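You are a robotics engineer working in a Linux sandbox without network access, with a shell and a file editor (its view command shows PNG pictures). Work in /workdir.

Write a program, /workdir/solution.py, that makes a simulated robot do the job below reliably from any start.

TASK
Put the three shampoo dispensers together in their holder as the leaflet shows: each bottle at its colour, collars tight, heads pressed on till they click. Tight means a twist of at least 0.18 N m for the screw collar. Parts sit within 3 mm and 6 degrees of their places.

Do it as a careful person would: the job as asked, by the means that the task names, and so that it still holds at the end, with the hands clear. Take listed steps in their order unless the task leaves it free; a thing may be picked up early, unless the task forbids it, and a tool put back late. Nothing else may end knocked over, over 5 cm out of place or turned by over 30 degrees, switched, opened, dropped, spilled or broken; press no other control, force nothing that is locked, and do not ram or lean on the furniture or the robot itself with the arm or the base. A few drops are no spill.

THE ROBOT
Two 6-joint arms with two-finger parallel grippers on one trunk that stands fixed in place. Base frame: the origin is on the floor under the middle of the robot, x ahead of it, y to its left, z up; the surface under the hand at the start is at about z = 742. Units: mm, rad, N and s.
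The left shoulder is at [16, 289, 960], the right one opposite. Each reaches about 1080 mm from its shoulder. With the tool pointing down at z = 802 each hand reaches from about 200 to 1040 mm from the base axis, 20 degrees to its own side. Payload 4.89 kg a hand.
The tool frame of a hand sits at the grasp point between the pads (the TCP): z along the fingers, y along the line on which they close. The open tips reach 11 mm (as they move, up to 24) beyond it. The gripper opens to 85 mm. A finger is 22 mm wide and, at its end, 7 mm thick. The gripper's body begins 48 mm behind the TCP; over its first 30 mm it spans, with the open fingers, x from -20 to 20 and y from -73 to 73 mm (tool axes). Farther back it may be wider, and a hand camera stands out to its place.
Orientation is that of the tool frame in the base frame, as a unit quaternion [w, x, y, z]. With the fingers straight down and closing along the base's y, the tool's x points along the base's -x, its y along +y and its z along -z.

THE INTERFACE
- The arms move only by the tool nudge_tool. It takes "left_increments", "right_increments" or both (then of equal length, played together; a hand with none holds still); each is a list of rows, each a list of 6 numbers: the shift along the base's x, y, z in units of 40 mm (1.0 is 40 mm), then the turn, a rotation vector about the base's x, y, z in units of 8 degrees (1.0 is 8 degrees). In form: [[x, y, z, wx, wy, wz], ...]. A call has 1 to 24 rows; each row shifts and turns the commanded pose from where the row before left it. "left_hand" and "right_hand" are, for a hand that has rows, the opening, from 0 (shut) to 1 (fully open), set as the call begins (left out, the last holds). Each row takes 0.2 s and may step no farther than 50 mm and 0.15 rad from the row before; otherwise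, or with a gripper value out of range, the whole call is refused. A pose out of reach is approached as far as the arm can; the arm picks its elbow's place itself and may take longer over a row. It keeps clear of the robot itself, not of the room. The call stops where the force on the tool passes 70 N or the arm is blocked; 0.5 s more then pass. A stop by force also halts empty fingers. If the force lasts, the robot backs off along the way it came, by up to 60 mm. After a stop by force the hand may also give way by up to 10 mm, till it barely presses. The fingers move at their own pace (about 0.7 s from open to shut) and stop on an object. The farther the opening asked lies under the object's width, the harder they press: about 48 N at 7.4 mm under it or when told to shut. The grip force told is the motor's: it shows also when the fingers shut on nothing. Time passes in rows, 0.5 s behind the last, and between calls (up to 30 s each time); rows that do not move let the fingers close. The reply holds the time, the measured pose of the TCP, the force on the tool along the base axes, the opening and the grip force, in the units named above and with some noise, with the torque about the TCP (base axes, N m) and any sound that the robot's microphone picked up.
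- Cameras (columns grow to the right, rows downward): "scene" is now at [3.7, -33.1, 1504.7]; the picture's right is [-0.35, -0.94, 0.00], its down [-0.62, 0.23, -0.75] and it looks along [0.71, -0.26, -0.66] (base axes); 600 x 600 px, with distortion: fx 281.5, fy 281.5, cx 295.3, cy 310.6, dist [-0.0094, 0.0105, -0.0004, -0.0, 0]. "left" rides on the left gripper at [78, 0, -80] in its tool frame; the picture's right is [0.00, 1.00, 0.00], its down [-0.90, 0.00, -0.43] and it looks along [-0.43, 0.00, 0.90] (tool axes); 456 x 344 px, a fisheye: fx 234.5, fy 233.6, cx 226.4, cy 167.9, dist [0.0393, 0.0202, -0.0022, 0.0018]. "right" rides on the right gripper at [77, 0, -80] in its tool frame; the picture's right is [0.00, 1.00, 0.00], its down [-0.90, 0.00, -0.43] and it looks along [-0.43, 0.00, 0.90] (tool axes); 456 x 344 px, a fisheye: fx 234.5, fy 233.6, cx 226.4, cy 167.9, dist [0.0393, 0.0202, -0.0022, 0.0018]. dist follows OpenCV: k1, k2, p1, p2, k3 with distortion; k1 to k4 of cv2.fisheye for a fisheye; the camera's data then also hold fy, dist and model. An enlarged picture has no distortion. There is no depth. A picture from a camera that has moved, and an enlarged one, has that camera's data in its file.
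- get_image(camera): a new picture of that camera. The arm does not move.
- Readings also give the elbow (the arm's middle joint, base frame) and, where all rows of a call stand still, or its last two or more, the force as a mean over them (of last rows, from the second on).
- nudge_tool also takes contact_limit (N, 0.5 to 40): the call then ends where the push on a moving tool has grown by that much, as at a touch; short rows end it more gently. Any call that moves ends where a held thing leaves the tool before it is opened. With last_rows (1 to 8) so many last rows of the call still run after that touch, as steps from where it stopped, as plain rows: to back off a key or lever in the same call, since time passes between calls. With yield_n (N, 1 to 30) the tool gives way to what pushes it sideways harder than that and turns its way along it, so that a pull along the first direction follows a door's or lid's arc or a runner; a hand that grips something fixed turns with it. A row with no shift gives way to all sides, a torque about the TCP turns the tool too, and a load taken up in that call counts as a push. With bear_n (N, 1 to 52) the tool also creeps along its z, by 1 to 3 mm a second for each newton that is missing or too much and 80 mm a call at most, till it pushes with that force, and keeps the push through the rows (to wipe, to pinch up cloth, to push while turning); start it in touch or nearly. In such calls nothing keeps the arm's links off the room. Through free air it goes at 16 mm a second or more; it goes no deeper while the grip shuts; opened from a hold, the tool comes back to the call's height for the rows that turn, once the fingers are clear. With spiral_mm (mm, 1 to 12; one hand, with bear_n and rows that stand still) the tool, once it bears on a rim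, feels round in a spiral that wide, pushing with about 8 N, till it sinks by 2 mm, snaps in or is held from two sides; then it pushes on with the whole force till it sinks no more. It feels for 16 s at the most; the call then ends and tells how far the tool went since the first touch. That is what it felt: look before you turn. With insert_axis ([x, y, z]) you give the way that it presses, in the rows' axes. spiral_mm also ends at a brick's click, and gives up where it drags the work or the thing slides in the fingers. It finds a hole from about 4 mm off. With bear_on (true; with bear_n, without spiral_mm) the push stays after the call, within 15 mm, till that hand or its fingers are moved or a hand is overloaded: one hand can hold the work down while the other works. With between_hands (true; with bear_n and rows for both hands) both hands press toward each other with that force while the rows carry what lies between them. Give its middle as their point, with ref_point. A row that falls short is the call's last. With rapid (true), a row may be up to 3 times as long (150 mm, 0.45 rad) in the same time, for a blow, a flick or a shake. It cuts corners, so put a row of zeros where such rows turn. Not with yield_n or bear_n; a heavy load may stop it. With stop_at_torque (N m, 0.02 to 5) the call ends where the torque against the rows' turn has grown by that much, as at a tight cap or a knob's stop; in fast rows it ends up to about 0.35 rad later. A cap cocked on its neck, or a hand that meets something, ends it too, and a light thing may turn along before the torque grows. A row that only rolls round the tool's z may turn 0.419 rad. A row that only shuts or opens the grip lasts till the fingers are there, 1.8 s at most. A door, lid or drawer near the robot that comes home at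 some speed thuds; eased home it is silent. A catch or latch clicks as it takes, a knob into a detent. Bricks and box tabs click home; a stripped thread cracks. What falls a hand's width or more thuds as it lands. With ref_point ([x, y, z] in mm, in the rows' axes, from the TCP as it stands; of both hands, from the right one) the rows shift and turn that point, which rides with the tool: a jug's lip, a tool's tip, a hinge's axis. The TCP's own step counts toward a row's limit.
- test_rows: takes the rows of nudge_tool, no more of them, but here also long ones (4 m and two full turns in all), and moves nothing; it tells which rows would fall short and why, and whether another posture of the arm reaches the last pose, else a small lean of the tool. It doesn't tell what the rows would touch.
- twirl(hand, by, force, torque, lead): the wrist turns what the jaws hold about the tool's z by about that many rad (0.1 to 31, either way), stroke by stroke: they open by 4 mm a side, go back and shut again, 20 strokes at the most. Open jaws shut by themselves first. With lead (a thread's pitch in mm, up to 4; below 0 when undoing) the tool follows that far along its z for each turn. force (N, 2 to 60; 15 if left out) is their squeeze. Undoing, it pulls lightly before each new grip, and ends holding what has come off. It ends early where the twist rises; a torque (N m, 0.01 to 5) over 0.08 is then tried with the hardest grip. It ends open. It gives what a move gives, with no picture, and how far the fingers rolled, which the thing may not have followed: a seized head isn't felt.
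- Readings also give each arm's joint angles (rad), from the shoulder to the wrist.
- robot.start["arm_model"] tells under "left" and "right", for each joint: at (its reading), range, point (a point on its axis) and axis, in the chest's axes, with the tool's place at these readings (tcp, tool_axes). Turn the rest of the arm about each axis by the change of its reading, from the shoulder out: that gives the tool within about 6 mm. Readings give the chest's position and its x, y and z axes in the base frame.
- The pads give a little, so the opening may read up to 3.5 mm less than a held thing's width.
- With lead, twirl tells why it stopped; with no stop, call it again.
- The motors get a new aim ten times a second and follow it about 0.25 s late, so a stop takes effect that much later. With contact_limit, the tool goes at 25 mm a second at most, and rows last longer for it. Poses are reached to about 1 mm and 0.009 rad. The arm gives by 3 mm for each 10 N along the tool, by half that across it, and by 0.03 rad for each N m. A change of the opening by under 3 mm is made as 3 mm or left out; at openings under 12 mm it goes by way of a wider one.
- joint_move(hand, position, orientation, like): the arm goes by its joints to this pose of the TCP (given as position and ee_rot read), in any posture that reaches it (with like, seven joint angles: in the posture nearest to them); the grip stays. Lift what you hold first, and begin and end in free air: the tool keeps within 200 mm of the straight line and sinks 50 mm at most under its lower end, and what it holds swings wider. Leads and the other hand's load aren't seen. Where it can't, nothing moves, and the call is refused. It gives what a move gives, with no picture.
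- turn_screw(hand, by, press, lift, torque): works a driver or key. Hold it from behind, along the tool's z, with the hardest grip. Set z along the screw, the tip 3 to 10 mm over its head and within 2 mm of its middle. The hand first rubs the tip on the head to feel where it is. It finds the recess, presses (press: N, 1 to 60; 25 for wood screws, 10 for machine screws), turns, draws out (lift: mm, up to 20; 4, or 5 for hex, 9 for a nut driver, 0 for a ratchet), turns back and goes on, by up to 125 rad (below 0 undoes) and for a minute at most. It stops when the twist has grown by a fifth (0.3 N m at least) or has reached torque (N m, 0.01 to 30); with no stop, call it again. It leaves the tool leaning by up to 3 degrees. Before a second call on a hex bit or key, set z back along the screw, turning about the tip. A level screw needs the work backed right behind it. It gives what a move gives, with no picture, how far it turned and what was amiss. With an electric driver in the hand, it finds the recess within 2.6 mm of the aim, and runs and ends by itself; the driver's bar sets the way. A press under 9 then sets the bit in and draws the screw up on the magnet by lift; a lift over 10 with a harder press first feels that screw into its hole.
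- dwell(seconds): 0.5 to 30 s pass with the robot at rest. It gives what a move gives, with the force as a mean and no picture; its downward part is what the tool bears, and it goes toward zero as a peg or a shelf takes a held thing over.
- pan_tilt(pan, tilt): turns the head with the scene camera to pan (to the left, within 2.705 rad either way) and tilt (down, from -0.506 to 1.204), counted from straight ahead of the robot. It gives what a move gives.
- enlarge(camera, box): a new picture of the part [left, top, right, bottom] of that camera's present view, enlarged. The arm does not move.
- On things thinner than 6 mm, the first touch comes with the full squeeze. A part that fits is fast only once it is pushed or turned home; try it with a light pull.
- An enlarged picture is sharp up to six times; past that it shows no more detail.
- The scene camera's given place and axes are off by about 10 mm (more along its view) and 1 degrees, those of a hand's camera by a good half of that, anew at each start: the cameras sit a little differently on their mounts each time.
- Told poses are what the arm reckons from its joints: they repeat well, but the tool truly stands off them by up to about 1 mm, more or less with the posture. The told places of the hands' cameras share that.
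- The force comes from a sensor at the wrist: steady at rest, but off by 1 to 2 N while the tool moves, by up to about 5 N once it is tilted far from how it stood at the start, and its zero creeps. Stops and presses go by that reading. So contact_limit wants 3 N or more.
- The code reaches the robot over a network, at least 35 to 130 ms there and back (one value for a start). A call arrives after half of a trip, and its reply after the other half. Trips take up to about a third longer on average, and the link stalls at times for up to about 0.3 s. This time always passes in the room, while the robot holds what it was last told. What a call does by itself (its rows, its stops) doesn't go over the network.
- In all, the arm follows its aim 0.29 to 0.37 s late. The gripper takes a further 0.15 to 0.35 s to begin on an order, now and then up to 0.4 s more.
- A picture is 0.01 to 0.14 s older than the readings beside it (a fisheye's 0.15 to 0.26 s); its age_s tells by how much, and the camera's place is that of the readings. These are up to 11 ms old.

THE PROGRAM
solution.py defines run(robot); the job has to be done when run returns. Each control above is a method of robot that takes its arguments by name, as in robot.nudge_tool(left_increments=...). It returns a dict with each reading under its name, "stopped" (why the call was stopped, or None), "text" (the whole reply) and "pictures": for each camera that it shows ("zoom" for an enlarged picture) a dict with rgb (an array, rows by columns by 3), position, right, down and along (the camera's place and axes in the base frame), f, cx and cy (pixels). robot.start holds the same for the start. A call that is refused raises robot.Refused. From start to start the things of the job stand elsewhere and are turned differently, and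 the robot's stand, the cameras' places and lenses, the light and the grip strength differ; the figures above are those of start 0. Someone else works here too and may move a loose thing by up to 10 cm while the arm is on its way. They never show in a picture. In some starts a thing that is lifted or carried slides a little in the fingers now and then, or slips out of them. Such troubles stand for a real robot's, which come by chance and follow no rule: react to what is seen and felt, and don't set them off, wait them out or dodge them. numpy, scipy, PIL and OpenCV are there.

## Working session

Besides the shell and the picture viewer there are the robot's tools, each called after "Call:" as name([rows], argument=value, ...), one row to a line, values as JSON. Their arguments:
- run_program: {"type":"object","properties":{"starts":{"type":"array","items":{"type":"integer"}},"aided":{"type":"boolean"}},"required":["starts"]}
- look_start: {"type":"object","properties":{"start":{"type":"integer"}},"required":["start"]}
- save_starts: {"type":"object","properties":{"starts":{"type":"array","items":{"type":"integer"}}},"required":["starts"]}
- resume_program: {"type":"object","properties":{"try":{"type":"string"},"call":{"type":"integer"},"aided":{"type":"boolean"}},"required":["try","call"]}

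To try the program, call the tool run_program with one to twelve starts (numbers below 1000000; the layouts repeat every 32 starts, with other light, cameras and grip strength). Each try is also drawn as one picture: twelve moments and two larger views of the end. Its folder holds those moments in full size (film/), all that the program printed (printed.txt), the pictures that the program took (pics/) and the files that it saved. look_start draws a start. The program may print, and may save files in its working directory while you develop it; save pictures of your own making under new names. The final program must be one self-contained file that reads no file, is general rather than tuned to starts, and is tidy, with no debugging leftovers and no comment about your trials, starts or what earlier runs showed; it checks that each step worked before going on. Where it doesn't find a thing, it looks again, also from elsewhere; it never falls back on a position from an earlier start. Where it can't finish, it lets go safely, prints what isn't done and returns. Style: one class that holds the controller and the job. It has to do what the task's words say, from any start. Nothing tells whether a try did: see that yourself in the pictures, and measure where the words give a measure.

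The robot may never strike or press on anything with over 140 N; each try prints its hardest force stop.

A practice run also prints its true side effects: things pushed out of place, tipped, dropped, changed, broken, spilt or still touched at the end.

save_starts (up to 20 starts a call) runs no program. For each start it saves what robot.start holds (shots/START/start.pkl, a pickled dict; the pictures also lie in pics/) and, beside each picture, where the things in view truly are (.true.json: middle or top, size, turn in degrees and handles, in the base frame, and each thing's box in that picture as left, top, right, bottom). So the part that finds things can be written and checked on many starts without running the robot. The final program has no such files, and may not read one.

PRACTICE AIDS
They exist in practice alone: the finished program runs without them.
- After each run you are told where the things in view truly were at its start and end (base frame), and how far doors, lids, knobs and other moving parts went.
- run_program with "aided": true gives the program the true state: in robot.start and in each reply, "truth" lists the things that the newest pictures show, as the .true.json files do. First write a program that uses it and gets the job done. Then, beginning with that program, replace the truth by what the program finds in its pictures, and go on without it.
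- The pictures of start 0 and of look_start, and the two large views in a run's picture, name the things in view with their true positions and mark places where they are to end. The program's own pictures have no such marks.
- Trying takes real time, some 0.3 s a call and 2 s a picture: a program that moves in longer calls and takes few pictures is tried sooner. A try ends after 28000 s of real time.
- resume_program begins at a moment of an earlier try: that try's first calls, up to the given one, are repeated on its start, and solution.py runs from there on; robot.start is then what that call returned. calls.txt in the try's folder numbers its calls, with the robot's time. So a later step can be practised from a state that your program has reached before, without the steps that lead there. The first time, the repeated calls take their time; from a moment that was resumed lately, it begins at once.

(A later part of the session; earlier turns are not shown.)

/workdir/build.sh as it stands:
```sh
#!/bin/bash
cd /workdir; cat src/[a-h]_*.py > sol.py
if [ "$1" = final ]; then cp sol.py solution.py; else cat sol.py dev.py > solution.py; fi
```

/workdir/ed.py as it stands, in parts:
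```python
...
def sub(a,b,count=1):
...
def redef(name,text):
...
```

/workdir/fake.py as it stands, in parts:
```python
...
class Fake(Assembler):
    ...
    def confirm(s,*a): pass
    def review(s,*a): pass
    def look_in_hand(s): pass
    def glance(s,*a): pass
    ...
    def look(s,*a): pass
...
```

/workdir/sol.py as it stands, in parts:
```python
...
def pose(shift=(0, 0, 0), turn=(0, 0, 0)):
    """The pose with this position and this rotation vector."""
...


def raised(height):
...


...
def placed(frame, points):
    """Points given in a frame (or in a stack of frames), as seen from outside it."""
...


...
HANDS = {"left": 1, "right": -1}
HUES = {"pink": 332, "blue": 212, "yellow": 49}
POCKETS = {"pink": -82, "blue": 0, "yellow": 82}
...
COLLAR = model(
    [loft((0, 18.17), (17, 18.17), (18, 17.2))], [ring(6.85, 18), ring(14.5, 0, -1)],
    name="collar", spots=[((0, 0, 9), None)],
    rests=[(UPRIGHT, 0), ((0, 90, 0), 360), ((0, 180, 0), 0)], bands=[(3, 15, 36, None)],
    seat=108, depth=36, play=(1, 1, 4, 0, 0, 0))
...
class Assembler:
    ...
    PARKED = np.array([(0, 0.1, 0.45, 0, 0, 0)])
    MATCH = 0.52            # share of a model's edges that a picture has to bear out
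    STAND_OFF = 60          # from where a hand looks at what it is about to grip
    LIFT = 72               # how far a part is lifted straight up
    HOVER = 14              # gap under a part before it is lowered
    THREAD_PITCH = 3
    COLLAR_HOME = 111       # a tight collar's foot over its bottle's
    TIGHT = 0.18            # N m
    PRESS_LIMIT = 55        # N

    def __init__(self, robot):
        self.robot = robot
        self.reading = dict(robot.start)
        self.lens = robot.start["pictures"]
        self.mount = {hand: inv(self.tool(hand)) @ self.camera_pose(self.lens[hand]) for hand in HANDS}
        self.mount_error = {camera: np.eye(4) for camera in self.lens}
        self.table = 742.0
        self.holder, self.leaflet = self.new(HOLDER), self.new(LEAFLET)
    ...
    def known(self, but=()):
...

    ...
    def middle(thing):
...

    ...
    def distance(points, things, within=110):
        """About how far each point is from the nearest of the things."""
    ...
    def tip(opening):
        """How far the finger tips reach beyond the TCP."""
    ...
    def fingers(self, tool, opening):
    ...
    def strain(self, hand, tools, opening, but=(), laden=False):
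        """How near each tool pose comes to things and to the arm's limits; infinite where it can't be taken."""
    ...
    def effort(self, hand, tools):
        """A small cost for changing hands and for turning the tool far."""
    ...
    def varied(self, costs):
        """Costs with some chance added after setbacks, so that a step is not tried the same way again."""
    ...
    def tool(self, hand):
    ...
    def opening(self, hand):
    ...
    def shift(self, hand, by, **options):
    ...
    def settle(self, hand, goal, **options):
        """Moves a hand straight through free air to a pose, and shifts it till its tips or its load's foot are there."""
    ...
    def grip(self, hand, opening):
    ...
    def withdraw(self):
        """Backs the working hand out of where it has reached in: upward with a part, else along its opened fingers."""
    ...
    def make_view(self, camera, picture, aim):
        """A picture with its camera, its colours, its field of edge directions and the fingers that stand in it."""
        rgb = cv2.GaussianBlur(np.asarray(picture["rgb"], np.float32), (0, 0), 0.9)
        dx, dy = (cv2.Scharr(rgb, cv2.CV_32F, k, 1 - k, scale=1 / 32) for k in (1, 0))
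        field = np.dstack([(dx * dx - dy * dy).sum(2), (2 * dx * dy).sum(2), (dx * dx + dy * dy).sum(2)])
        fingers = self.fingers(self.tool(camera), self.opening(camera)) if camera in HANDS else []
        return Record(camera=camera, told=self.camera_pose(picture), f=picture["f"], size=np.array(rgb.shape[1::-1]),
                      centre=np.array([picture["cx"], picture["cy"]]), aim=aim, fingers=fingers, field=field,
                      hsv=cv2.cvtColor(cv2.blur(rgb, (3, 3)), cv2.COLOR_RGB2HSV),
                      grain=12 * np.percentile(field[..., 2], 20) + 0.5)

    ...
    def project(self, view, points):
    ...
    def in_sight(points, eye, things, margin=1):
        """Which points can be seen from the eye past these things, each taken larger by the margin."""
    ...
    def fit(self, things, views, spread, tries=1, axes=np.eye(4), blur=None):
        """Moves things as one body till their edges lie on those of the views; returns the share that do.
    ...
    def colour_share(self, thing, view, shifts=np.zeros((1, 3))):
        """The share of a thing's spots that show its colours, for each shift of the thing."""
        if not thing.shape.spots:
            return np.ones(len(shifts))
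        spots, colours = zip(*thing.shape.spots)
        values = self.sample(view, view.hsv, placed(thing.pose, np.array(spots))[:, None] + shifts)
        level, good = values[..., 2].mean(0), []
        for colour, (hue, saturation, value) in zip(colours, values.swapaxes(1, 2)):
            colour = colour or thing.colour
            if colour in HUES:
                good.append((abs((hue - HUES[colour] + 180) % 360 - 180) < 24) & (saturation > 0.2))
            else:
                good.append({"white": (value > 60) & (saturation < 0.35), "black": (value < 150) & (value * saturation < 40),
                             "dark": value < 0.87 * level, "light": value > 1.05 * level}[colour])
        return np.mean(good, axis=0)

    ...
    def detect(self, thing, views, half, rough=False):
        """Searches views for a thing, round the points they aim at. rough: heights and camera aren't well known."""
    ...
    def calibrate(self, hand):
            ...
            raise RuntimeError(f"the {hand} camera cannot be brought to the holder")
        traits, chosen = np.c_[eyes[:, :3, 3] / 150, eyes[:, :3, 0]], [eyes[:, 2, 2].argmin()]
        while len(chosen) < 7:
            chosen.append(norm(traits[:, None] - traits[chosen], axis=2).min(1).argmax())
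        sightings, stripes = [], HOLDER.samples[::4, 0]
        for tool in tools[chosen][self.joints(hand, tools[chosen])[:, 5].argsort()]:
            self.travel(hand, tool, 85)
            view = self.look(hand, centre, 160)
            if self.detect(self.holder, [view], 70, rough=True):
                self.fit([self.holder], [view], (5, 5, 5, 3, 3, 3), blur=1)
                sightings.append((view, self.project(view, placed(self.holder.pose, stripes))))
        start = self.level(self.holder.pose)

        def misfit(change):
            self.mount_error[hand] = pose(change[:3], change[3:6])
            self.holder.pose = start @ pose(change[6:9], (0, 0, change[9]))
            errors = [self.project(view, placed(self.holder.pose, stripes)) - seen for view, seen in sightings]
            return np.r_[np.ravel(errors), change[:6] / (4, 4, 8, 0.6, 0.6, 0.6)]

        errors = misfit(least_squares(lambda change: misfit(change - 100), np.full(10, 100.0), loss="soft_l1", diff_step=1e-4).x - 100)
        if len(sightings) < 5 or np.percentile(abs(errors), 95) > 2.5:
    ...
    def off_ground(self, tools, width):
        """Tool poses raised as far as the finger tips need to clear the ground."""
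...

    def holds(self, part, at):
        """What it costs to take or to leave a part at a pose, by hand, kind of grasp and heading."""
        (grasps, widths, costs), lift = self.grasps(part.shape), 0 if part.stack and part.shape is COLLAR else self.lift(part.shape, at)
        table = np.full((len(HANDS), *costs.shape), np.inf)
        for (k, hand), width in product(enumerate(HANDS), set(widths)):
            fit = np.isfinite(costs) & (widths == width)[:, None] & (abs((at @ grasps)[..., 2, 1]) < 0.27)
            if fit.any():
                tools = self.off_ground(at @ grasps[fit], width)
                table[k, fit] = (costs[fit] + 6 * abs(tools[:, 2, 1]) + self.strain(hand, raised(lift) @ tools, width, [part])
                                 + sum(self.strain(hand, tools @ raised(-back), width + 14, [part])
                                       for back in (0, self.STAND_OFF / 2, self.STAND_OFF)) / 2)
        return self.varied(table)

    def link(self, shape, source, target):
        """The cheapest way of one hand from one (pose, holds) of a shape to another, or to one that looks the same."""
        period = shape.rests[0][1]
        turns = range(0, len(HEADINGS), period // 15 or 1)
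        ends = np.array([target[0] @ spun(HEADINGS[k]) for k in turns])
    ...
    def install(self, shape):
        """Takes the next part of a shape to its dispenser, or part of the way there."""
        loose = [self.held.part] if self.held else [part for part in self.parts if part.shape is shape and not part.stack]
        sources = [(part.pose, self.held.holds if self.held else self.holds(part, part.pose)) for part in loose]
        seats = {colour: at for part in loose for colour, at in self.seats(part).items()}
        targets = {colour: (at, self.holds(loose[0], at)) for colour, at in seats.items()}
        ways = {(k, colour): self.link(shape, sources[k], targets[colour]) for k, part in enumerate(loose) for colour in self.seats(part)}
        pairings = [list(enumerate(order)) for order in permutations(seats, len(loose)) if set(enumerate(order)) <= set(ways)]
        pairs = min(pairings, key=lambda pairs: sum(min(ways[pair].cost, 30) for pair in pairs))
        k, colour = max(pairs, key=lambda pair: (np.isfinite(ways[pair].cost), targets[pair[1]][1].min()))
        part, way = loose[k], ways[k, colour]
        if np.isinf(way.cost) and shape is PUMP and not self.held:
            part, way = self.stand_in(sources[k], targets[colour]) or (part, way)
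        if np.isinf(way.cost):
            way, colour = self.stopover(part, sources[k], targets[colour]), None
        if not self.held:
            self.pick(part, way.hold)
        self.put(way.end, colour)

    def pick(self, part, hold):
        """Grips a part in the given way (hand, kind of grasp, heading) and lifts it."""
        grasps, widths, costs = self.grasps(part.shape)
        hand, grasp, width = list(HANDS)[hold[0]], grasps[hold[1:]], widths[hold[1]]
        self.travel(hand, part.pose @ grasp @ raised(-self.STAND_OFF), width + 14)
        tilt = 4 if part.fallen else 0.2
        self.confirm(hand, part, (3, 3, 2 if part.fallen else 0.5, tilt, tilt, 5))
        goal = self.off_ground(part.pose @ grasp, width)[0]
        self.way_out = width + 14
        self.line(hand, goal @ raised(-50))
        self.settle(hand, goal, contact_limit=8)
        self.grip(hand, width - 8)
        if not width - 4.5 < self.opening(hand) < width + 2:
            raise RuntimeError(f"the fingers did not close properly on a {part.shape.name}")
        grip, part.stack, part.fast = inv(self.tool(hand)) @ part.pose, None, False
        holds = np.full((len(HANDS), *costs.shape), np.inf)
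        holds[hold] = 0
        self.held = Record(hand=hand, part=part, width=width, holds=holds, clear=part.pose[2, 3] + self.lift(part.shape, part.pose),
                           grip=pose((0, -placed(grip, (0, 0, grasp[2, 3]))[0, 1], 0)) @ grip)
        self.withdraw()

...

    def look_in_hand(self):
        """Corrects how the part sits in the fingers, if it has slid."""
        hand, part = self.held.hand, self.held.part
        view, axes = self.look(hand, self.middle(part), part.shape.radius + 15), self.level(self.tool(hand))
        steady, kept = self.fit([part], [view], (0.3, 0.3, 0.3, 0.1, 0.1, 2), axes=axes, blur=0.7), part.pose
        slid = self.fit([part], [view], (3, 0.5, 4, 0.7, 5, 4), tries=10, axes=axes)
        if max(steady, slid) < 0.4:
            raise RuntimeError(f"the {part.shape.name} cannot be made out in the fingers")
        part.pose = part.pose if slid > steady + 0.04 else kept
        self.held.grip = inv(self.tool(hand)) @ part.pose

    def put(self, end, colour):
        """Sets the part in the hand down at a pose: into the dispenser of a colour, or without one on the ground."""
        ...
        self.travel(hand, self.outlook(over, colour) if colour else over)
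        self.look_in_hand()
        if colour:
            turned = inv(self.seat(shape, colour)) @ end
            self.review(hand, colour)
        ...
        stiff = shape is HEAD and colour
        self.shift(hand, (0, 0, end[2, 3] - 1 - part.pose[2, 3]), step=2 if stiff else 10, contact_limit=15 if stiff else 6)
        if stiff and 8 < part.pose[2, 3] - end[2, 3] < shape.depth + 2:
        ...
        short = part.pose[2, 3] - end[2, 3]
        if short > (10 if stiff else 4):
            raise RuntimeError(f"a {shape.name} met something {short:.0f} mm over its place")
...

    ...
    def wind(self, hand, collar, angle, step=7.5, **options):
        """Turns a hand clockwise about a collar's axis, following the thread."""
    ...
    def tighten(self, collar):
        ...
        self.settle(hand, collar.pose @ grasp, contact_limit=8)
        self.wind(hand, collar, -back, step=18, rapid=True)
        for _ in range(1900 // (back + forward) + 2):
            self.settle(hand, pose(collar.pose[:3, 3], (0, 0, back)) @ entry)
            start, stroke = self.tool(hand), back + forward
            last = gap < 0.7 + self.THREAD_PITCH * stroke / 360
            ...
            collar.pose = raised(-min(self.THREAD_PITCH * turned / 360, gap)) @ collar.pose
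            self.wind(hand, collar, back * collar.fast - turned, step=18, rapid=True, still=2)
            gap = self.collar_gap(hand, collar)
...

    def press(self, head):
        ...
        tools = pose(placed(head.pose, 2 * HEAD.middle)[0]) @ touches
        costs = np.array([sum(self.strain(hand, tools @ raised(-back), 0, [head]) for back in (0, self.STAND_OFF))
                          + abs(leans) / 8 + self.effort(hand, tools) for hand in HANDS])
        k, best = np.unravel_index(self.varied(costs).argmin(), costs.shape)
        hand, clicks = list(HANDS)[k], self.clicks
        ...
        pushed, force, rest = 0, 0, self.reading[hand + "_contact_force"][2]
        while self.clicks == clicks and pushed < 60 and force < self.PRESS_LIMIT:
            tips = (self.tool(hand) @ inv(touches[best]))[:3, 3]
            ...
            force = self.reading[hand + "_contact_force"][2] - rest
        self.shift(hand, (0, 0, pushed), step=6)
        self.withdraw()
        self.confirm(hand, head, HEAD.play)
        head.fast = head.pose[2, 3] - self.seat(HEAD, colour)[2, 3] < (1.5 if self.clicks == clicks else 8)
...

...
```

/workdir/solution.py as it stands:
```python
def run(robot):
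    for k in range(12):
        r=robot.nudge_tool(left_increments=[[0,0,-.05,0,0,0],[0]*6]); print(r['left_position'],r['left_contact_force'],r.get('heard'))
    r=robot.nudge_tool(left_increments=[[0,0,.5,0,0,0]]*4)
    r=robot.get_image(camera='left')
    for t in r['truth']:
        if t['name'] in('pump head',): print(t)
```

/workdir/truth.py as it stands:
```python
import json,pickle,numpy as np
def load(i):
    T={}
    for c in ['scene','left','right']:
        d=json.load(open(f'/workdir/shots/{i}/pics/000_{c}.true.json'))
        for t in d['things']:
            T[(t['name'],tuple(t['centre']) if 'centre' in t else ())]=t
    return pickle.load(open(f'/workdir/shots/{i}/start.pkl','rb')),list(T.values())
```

```bash
cd /workdir && export OMP_NUM_THREADS=1 OPENBLAS_NUM_THREADS=1 && python - <<'E'
from ed import *
sub('HUES = {"pink": 332, "blue": 212, "yellow": 49}','HUES = {"pink": 320, "blue": 215, "yellow": 53}')
sub('''        fingers = self.fingers(self.tool(camera), self.opening(camera)) if camera in HANDS else []
''','''        fingers = self.fingers(self.tool(camera), self.opening(camera)) if camera in HANDS else []
        cast = np.median((rgb + 1) / (rgb.mean(2, keepdims=True) + 1), axis=(0, 1))
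''')
sub("cv2.blur(rgb, (3, 3))","cv2.blur(rgb / cast, (3, 3))")
sub("% 360 - 180) < 24) & (saturation > 0.2))","% 360 - 180) < 30) & (saturation > 0.17))")
sub('''            if self.detect(self.holder, [view], 70, rough=True):
                self.fit([self.holder], [view], (5, 5, 5, 3, 3, 3), blur=1)
                sightings.append((view, self.project(view, placed(self.holder.pose, stripes))))
''','''            self.detect(self.holder, [view], 70, rough=True)
            if self.fit([self.holder], [view], (5, 5, 8, 2, 2, 2), tries=12) > 0.75:
                sightings.append((view, self.project(view, placed(self.holder.pose, stripes))))
                self.table = self.holder.pose[2, 3]
''')
sub('''    def holds(self, part, at):''','''    def screened(self, hand, tools, point):
        """A cost for the tool poses from which things nearby hide a point from the hand's camera."""
        screens = [thing for thing in self.known() if self.distance(point[None], [thing])[0] > 12]
        return 2 * ~self.in_sight((tools @ self.mount[hand])[:, :3, 3], point, screens, margin=8)

    def holds(self, part, at):''')
redef('holds','''    def holds(self, part, at):
        """What it costs to take or to leave a part at a pose, by hand, kind of grasp and heading."""
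        grasps, widths, costs = self.grasps(part.shape)
        lift = 0 if part.stack and part.shape is COLLAR else self.lift(part.shape, at)
        table = np.full((len(HANDS), *costs.shape), np.inf)
        for (k, hand), width in product(enumerate(HANDS), set(widths)):
            level = np.isfinite(costs) & (widths == width)[:, None] & (abs((at @ grasps)[..., 2, 1]) < 0.27)
            if level.any():
                tools = self.off_ground(at @ grasps[level], width)
                tips = placed(tools, (0, 0, self.tip(width))).mean((0, 1))
                table[k, level] = costs[level] + 6 * abs(tools[:, 2, 1])
                table[k, level] += self.strain(hand, raised(lift) @ tools, width, [part])
                for back in (0, self.STAND_OFF / 2, self.STAND_OFF):
                    way = tools @ raised(-back)
                    table[k, level] += (self.strain(hand, way, width + 14, [part]) + self.screened(hand, way, tips)) / 2
        return self.varied(table)
''')
sub('''        tilt = 4 if part.fallen else 0.2
        self.confirm(hand, part, (3, 3, 2 if part.fallen else 0.5, tilt, tilt, 5))
''','''        spread = (3, 3, 2, 4, 4, 5) if part.fallen else (3, 3, 0.5, 0.2, 0.2, 5)
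        self.confirm(hand, part, spread)
''')
sub('''        self.settle(hand, goal, contact_limit=8)
        self.grip(hand, width - 8)
''','''        self.settle(hand, goal, contact_limit=8)
        self.confirm(hand, part, np.divide(spread, 3))
        self.grip(hand, width - 8)
''')
redef('look_in_hand','''    def look_in_hand(self):
        """Corrects how the part sits in the fingers, if it has slid; tells whether it could be made out."""
        hand, part = self.held.hand, self.held.part
        view, axes = self.look(hand, self.middle(part), part.shape.radius + 15), self.level(self.tool(hand))
        steady, kept = self.fit([part], [view], (0.3, 0.3, 0.3, 0.1, 0.1, 2), axes=axes, blur=0.7), part.pose
        spread = np.multiply((3, 0.5, 4, 0.7, 5, 4), 1 + self.setbacks)
        slid = self.fit([part], [view], spread, tries=10 + 20 * self.setbacks, axes=axes)
        part.pose = part.pose if slid > steady + 0.04 else kept
        self.held.grip = inv(self.tool(hand)) @ part.pose
        return max(steady, slid) > self.MATCH
''')
sub('''        self.look_in_hand()
        if colour:
''','''        slack = 0 if self.look_in_hand() else 15
        if colour and slack:
            raise RuntimeError(f"the {shape.name} cannot be made out in the fingers")
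        if colour:
''')
sub("end[2, 3] - 1 - part.pose[2, 3]), step=2 if stiff else 10,","end[2, 3] - 1 - slack - part.pose[2, 3]), step=2 if stiff or slack else 10,")
sub("if short > (10 if stiff else 4):","if short > (10 if stiff else 4 + slack):")
sub('''        if np.isinf(way.cost):
            way, colour = self.stopover''','''        if np.isinf(way.cost) or self.held and self.setbacks > 3:
            way, colour = self.stopover''')
sub('''        self.wind(hand, collar, -back, step=18, rapid=True)
        for _ in range(1900 // (back + forward) + 2):
''','''        for _ in range(1900 // (back + forward) + 2):
            self.wind(hand, collar, -back, step=18, rapid=True)
''')
sub("back * collar.fast - turned","back - turned")
sub('''        costs = np.array([sum(self.strain(hand, tools @ raised(-back), 0, [head]) for back in (0, self.STAND_OFF))
                          + abs(leans) / 8 + self.effort(hand, tools) for hand in HANDS])
''','''        costs = np.array([self.strain(hand, tools, 0, [head]) + self.strain(hand, tools @ raised(-self.STAND_OFF), 0)
                          + abs(leans) / 8 + self.effort(hand, tools) for hand in HANDS])
''')
sub("while self.clicks == clicks and pushed < 60 and force < self.PRESS_LIMIT:","while pushed < 60 and force < (self.PRESS_LIMIT if self.clicks == clicks else self.PRESS_HOME):")
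sub('''        self.shift(hand, (0, 0, pushed), step=6)
        self.withdraw()
''','''        head.pose = raised(min((self.tool(hand) @ inv(touches[best]))[2, 3] + 1 - top[2], 0)) @ head.pose
        self.shift(hand, (0, 0, pushed), step=6)
        self.withdraw()
''')
sub('''    PRESS_LIMIT = 55        # N
''','''    PRESS_LIMIT = 55        # N, the most that a head is pressed with before it clicks
    PRESS_HOME = 30         # N, what it is pressed home with after that
''')
E
./build.sh; grep -h "fit.* 1 \[" runs/022_*/log.txt | awk '{print $1,$4,$7}' | python -c "
import sys,collections,numpy as np
R=collections.defaultdict(list); prev=None
for l in sys.stdin:
    n,s,x=l.split()
    if prev and prev[:2]==(n,s): R[s].append(max(float(x),prev[2]))
    prev=(n,s,float(x))
for s,x in R.items(): print(s,len(x),sorted(x)[:14])
"; cat tq.py; python tq.py 22
```

```text
bottle 37 [0.77, 0.8, 0.8, 0.8, 0.82, 0.84, 0.84, 0.84, 0.85, 0.86, 0.86, 0.86, 0.86, 0.86]
pump 36 [0.53, 0.56, 0.63, 0.67, 0.7, 0.7, 0.71, 0.72, 0.72, 0.72, 0.73, 0.73, 0.75, 0.75]
collar 40 [0.0, 0.0, 0.29, 0.56, 0.66, 0.66, 0.7, 0.7, 0.71, 0.72, 0.75, 0.75, 0.77, 0.78]
head 39 [0.0, 0.27, 0.68, 0.72, 0.75, 0.75, 0.76, 0.76, 0.77, 0.77, 0.77, 0.79, 0.79, 0.81]
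import sys,re,glob
for d in sorted(glob.glob(f'runs/{int(sys.argv[1]):03d}_*')):
    out=[];cur=None
    for l in open(d+'/log.txt'):
        if '> tighten' in l: cur=[]; out.append(cur)
        elif '> install' in l: cur=None
        m=re.search(r'~ . (\d+) \[([^]]*)\](.*) p .* T \[([^]]*)\] w ([\d.]+) g ([\d.]+)(.*)',l)
        if m and cur is not None:
            a=float(m[2].split()[5]); t=m[4].split(',')[2].strip()
            if '_hand=28' in m[3]: cur.append(f'G{float(m[6]):.0f}:{t}')
            elif 'stop_at' in m[3]: cur.append(f'|{-a:.0f}:{t}'+'!'*bool(m[7].strip()))
            elif a in(-1,-1.5,-2,-3) and not m[3].strip(): cur.append(t+m[7].strip())
    print(d)
    for c in out:
        k=[i for i,x in enumerate(c) if x[0]=='G']; print('  ',sum(x[0]=='|' for x in c),' '.join(c[max(k[0]-1,0):] if k else c))
runs/022_start35
   7 |147:0.02! G32:0.02 0.03 0.38
   7 |175:-0.01! G32:0.0 0.0 0.46
   7 |160:-0.18! G32:0.0 0.0 0.0 0.39
runs/022_start38
   9 |123:-0.04 G43:-0.05 -0.05 -0.08 -0.05 -0.03 -0.07 |40:-0.27! G43:-0.03 0.01 0.05 0.37
   7 |176:-0.02! G43:-0.01 0.17 0.33 0.39
   7 |157:-0.04! G43:-0.01 -0.01 -0.02 0.28 0.39
runs/022_start39
   7 |172:-0.03! G32:-0.01 -0.01 0.39
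   8 |138:-0.02 G29:-0.04 -0.04 -0.01 -0.04 -0.06 -0.02 |79:0.05! G36:0.03 0.06 0.36 0.45
   7 |173:-0.05! G32:-0.04 0.06 0.41
runs/022_start41
   8 |138:0.05 G35:0.02 0.06 0.03 0.01 0.0 0.03 |53:0.07 G34:-0.19 0.15
   13 |78:0.02 G35:-0.02 -0.03 0.03 0.03 0.02 0.04 0.05 0.01 |78:-0.01 G34:-0.02 0.06 0.02 0.04 0.06 0.03 |40:-0.04 G34:-0.18 0.14 0.19 0.28
   8 |29:0.36 G35:-0.03 0.36
runs/022_start43
   10 |93:0.2 G37:0.17 0.17 0.23 0.2 0.26 0.24
   1 |78:0.04! G34:0.06 0.06 0.4
   8 |138:0.15 G39:0.15 0.15 0.18 0.16 0.18 0.18 |75:-0.14! G38:0.06 0.03 0.04 0.34 0.33 0.38 0.38 0.35 0.26 0.29 0.38 0.45
   7 |174:-0.21! G38:0.0 -0.01 0.01 0.33 0.36
runs/022_start48
   10 |108:0.05 G33:0.0 0.07 0.02 0.0 0.05 0.05 |40:0.0! G33:-0.01 -0.02 0.01 0.35
   7 |141:-0.21! G32:0.0 0.01 0.03 0.45
   7 |178:0.0! G32:0.02 0.02 0.38
runs/022_start51
   9 |123:0.0 G42:-0.02 0.01 0.02 0.05 0.01 0.04 |40:0.01! G42:0.01 0.1 0.39
   7 |153:0.0! G42:0.0 0.19 0.35
   7 |178:-0.25! G42:0.0 -0.01 0.01 0.34 0.43
runs/022_start53
   15 |63:0.03 G45:0.01 0.04 0.02 0.02 0.04 0.02 |63:0.23 G45:0.01 0.34 0.39
   8 |138:0.01 G46:-0.01 0.02 -0.01 -0.01 0.01 0.0 |93:-0.19! G45:-0.02 -0.02 -0.03 0.28 0.35
   7 |174:-0.01! G45:0.0 0.0 0.28 0.36
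runs/022_start56
   7 |139:-0.07! G40:0.02 0.02 0.02 0.38
   8 |138:0.0 G40:-0.03 -0.02 -0.02 -0.01 0.0 0.01 |77:0.08! G41:0.06 0.05 0.05 0.4 0.45
   11 |93:-0.04 G40:-0.04 -0.04 -0.05 -0.07 -0.04 -0.05 |86:0.2 G40:-0.02 0.25 0.28 0.28 0.28 0.3 0.26 0.19 0.13 0.17 0.28 0.35
runs/022_start57
   15 |63:0.05 G33:0.01 0.06 0.06 0.04 0.04 0.07 |63:0.02! G33:0.02 0.09 0.48
   8 |138:0.04 G33:0.02 0.02 0.03 0.04 0.03 0.03 |81:-0.15! G33:0.05 0.02 0.03 0.45
   7 |175:-0.01! G32:0.0 0.02 0.32 0.38
runs/022_start61
   13 |78:0.12 G38:0.11 0.1 0.07 0.13 0.13 0.11 |67:-0.02! G43:0.19 0.22 0.22 0.64
   9 |123:0.09 G35:0.03 0.05 0.04 0.03 0.05 0.05 |54:0.16! G38:0.16 0.23 0.56
   12 |168:0.03 G38:-0.02 0.05 0.02 0.0 0.01 0.02 |64:0.07! G34:0.07 0.05 0.28 0.44
runs/022_start63
   15 |63:0.17 G36:0.15 0.14 0.15 0.13 0.09 0.15 |63:0.12 G36:0.1 0.12 0.12 0.07 0.07 0.11 |51:0.2! G36:0.17 0.14 0.54
   9 |123:0.01 G36:0.05 0.03 0.03 0.06 0.06 0.03 |40:0.06! G36:0.02 0.07 0.16 0.43
   12 |168:0.03 G36:0.0 0.04 0.02 0.02 0.04 0.04 |69:-0.24! G36:-0.01 -0.02 -0.01 0.35
```

```bash
cd /workdir && grep -n "_hand=28" runs/022_start41/log.txt | cut -c1-20 | tr '\n' ' '; echo; W=170 ./lg 22 41 214 226 'fit'; echo; W=170 ./lg 22 41 322 336 fit
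```

```text
207: 147   278    ~  288: 203   389   ~ r 304: 216   408   ~ r 320: 227   425    ~  437: 307   561   ~ r 455: 322   582   ~ r 472: 336   603   ~ r 491: 350   626    ~  550: 393   723   ~ r 
 214 405 ~ r 8 [-5.9 2.1 -0.4 0 0 -52.6] stop_at_torque=0.35 p [876 -11.6 898.5] F [-1.1 0 3.9] T [-0.28, -0.26, 0.07] w 36.0 g 17.3 
 215 406 ~ r 1 [0 0 0 0 0 0] _hand=40 p [875.8 -11.5 897.6] F [-2.1 0.6 2.6] T [-0.22, -0.26, -0.2] w 40.4 g 0.1 
 216 408 ~ r 1 [0 0 0 0 0 0] _hand=28 p [875.8 -11.5 897.8] F [-2.3 0.7 1.8] T [-0.23, -0.22, -0.19] w 36.0 g 33.9 
 217 409 ~ r 3 [-0.2 0.2 -0 0 0 -2] p [875.6 -11.4 897.8] F [-2 0.5 1.6] T [-0.18, -0.25, 0.15] w 36.0 g 33.9 
 218 410 ~ r 1 [0 0 0 0 0 0] _hand=48 p [875.5 -11.4 897.8] F [-2.2 0.5 1.4] T [-0.2, -0.28, -0.21] w 48.0 g 0.1 
 219 412 ~ r 5 [-2 6.3 -0.4 0 0 -50.2] rapid=1 p [873.9 -4.4 897.2] F [-1.4 -0.7 1.8] T [0.01, -0.08, -0.02] w 48.0 g 0.1 
 221 414 ~ r 1 [0 0 0 0 0 0] _hand=48 p [873.9 -4.6 897.2] F [-1.5 -0.3 1.9] T [0.0, -0.08, -0.01] w 48.0 g 0.1 
 222 416 ~ r 7 [-34.2 4.9 49.1 0 0 0] p [839.9 0.3 946.5] F [-1.6 -0.3 1.8] T [0.0, 0.01, -0.03] w 48.0 g 0.0 
 222 416 > install [539s cpu 47]
 222 416 > pick collar [539s cpu 48]
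 223 419 ~ r 13 [-59.7 -375.2 -111.8 0.1 11.6 38.1] _hand=50 p [780.1 -375.3 834.8] F [-1.3 0.1 1.4] T [-0.11, -0.13, -0.09] w 51.2 g 0.1 
 225 420 ~ r 1 [4.9 4.3 -7.8 0.1 -0.1 -0.8] p [785.3 -370.8 827.2] F [-1.7 -0.4 1.2] T [-0.04, -0.22, -0.06] w 51.2 g 0.1 
 226 423 ~ r 4 [18.2 10.2 -45.5 0.1 -0.2 0] contact_limit=8 p [803.1 -360.2 781.7] F [-1.9 0 1.7] T [-0.07, -0.21, -0.09] w 51.2 g 0.0 

 322 582 ~ r 1 [0 0 0 0 0 0] _hand=28 p [887 76.5 898.1] F [-1.6 -0.1 1.8] T [-0.01, -0.16, -0.02] w 36.4 g 34.3 
 323 584 ~ r 3 [0 0.2 -0 0 0 -2] p [887.1 76.6 898] F [-1.8 -0.5 1.7] T [0.04, -0.19, 0.06] w 36.4 g 34.6 
 324 585 ~ r 3 [0.1 0.2 -0 0 0 -2] p [887 76.9 898] F [-1.4 -0.6 2.1] T [0.0, -0.1, 0.02] w 36.4 g 34.2 
 325 586 ~ r 3 [0.1 0.2 -0 0 0 -2] p [887.1 77 898] F [-1.7 -0.3 1.6] T [0.02, -0.16, 0.04] w 36.4 g 34.9 
 326 588 ~ r 3 [0.1 0.2 -0 0 0 -2] p [886.8 78 898.1] F [-1.6 -1.6 2] T [0.0, -0.13, 0.06] w 36.4 g 34.2 
 327 589 ~ r 3 [0.1 0.2 -0 0 0 -2] p [886.9 78.1 898] F [-1.8 -0.5 1.4] T [0.0, -0.15, 0.03] w 36.4 g 34.6 
 328 590 ~ r 1 [0 0 0 0 0 0] _hand=48 p [886.9 78.1 898.1] F [-1.7 -0.3 1.3] T [-0.01, -0.14, 0.0] w 48.0 g 0.1 
 329 592 ~ r 7 [2.9 -8.7 0.7 0 0 88] rapid=1 p [890.4 68.8 898.4] F [-2.5 1.5 0.4] T [-0.18, -0.32, -0.22] w 48.0 g 0.2 
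 331 594 ~ r 2 [-0.4 0.5 0.1 -0.1 0.4 0.2] p [889.4 70.2 898.3] F [-1.8 0.4 0.3] T [-0.08, -0.25, -0.15] w 48.0 g 0.1 
 332 596 ~ r 2 [0.7 -1 0.2 0 0 0] p [890.4 68.8 898.4] F [-2.2 1 0.5] T [-0.17, -0.28, -0.21] w 48.0 g 0.0 
 333 597 ~ r 1 [0 0 0 0 0 0] _hand=33 p [890.3 68.9 898.5] F [-2.3 1.1 0.5] T [-0.23, -0.35, -0.26] w 36.4 g 17.0 
 334 600 ~ r 6 [-3.8 3.1 -0.3 0 0 -40] stop_at_torque=0.35 p [886.2 72 898.3] F [-2.5 -1.4 2.2] T [-0.22, -0.25, -0.04] w 36.0 g 17.5 
 335 601 ~ r 1 [0 0 0 0 0 0] _hand=40 p [886.1 72 898.4] F [-2.3 -0 1.7] T [-0.14, -0.22, -0.14] w 40.4 g 0.1 
 336 603 ~ r 1 [0 0 0 0 0 0] _hand=28 p [886.1 71.9 898.4] F [-2.2 0.1 2.1] T [-0.13, -0.27, -0.18] w 36.0 g 34.3 
```

```bash
cd /workdir && export OMP_NUM_THREADS=1 OPENBLAS_NUM_THREADS=1 && python - <<'E'
from ed import *
sub("return max(steady, slid) > self.MATCH","return max(steady, slid) > 0.8 * self.MATCH")
E
./build.sh; sed -i 's/def look_in_hand(s): pass/def look_in_hand(s): return True/' fake.py; python fake.py 11 15 26 22 2 1 | cut -c1-200
```

```text
11 ok 650s cpu12 Bl12 Bl12 Bl12 Pr12 Pr25 Pr25 Cr-25 Tr25/105 Cr12 Tr25/150 Cr12 Tr0/330 Hr12 Hr25 Hr12
15 ok 704s cpu12 Br-25n Br12 Br0 Pl25 Pl25 Pl35 Cl-35 Tl35/75 Cl-25 Tl25/120 Cl-12 Tl35/150 Hl25 Hl35 Hl12
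26 ok 845s cpu18 Bl25 Bl25 Bl25 STANDIN RELAY Pr25 Pr55 Pr35 Pr25 Cr25 Tr45/105 Cr45 Tr45/30 Cr12 Tr45/150 Hr35 Hl35 Hr25
22 ok 634s cpu20 Bl0 Bl0 Bl0 Pl45 STANDIN RELAY Pr-45 Pr12 Pr35 Cr12 Tr25/135 Cr0 Tr0/315 Cr0 Tr0/330 Hr-12 Hr0 Hr0
2 ok 624s cpu25 Br0 Br0 Br0 Pr0 Pr12 Pr0 Cr-12 Tr0/315 Cr-25 Tr0/330 Cr0 Tr0/330 Hr12 RELAY Hl12 Hl25 RELAY Hl0 Hl45
1 ok 624s cpu13 Br25 Br35n Br45n Pl35 Pl25 Pl12 Cl-25 Tl25/120 Cl12 Tl12/165 Cl0 Tl0/330 Hl25 Hl12 Hl0
```

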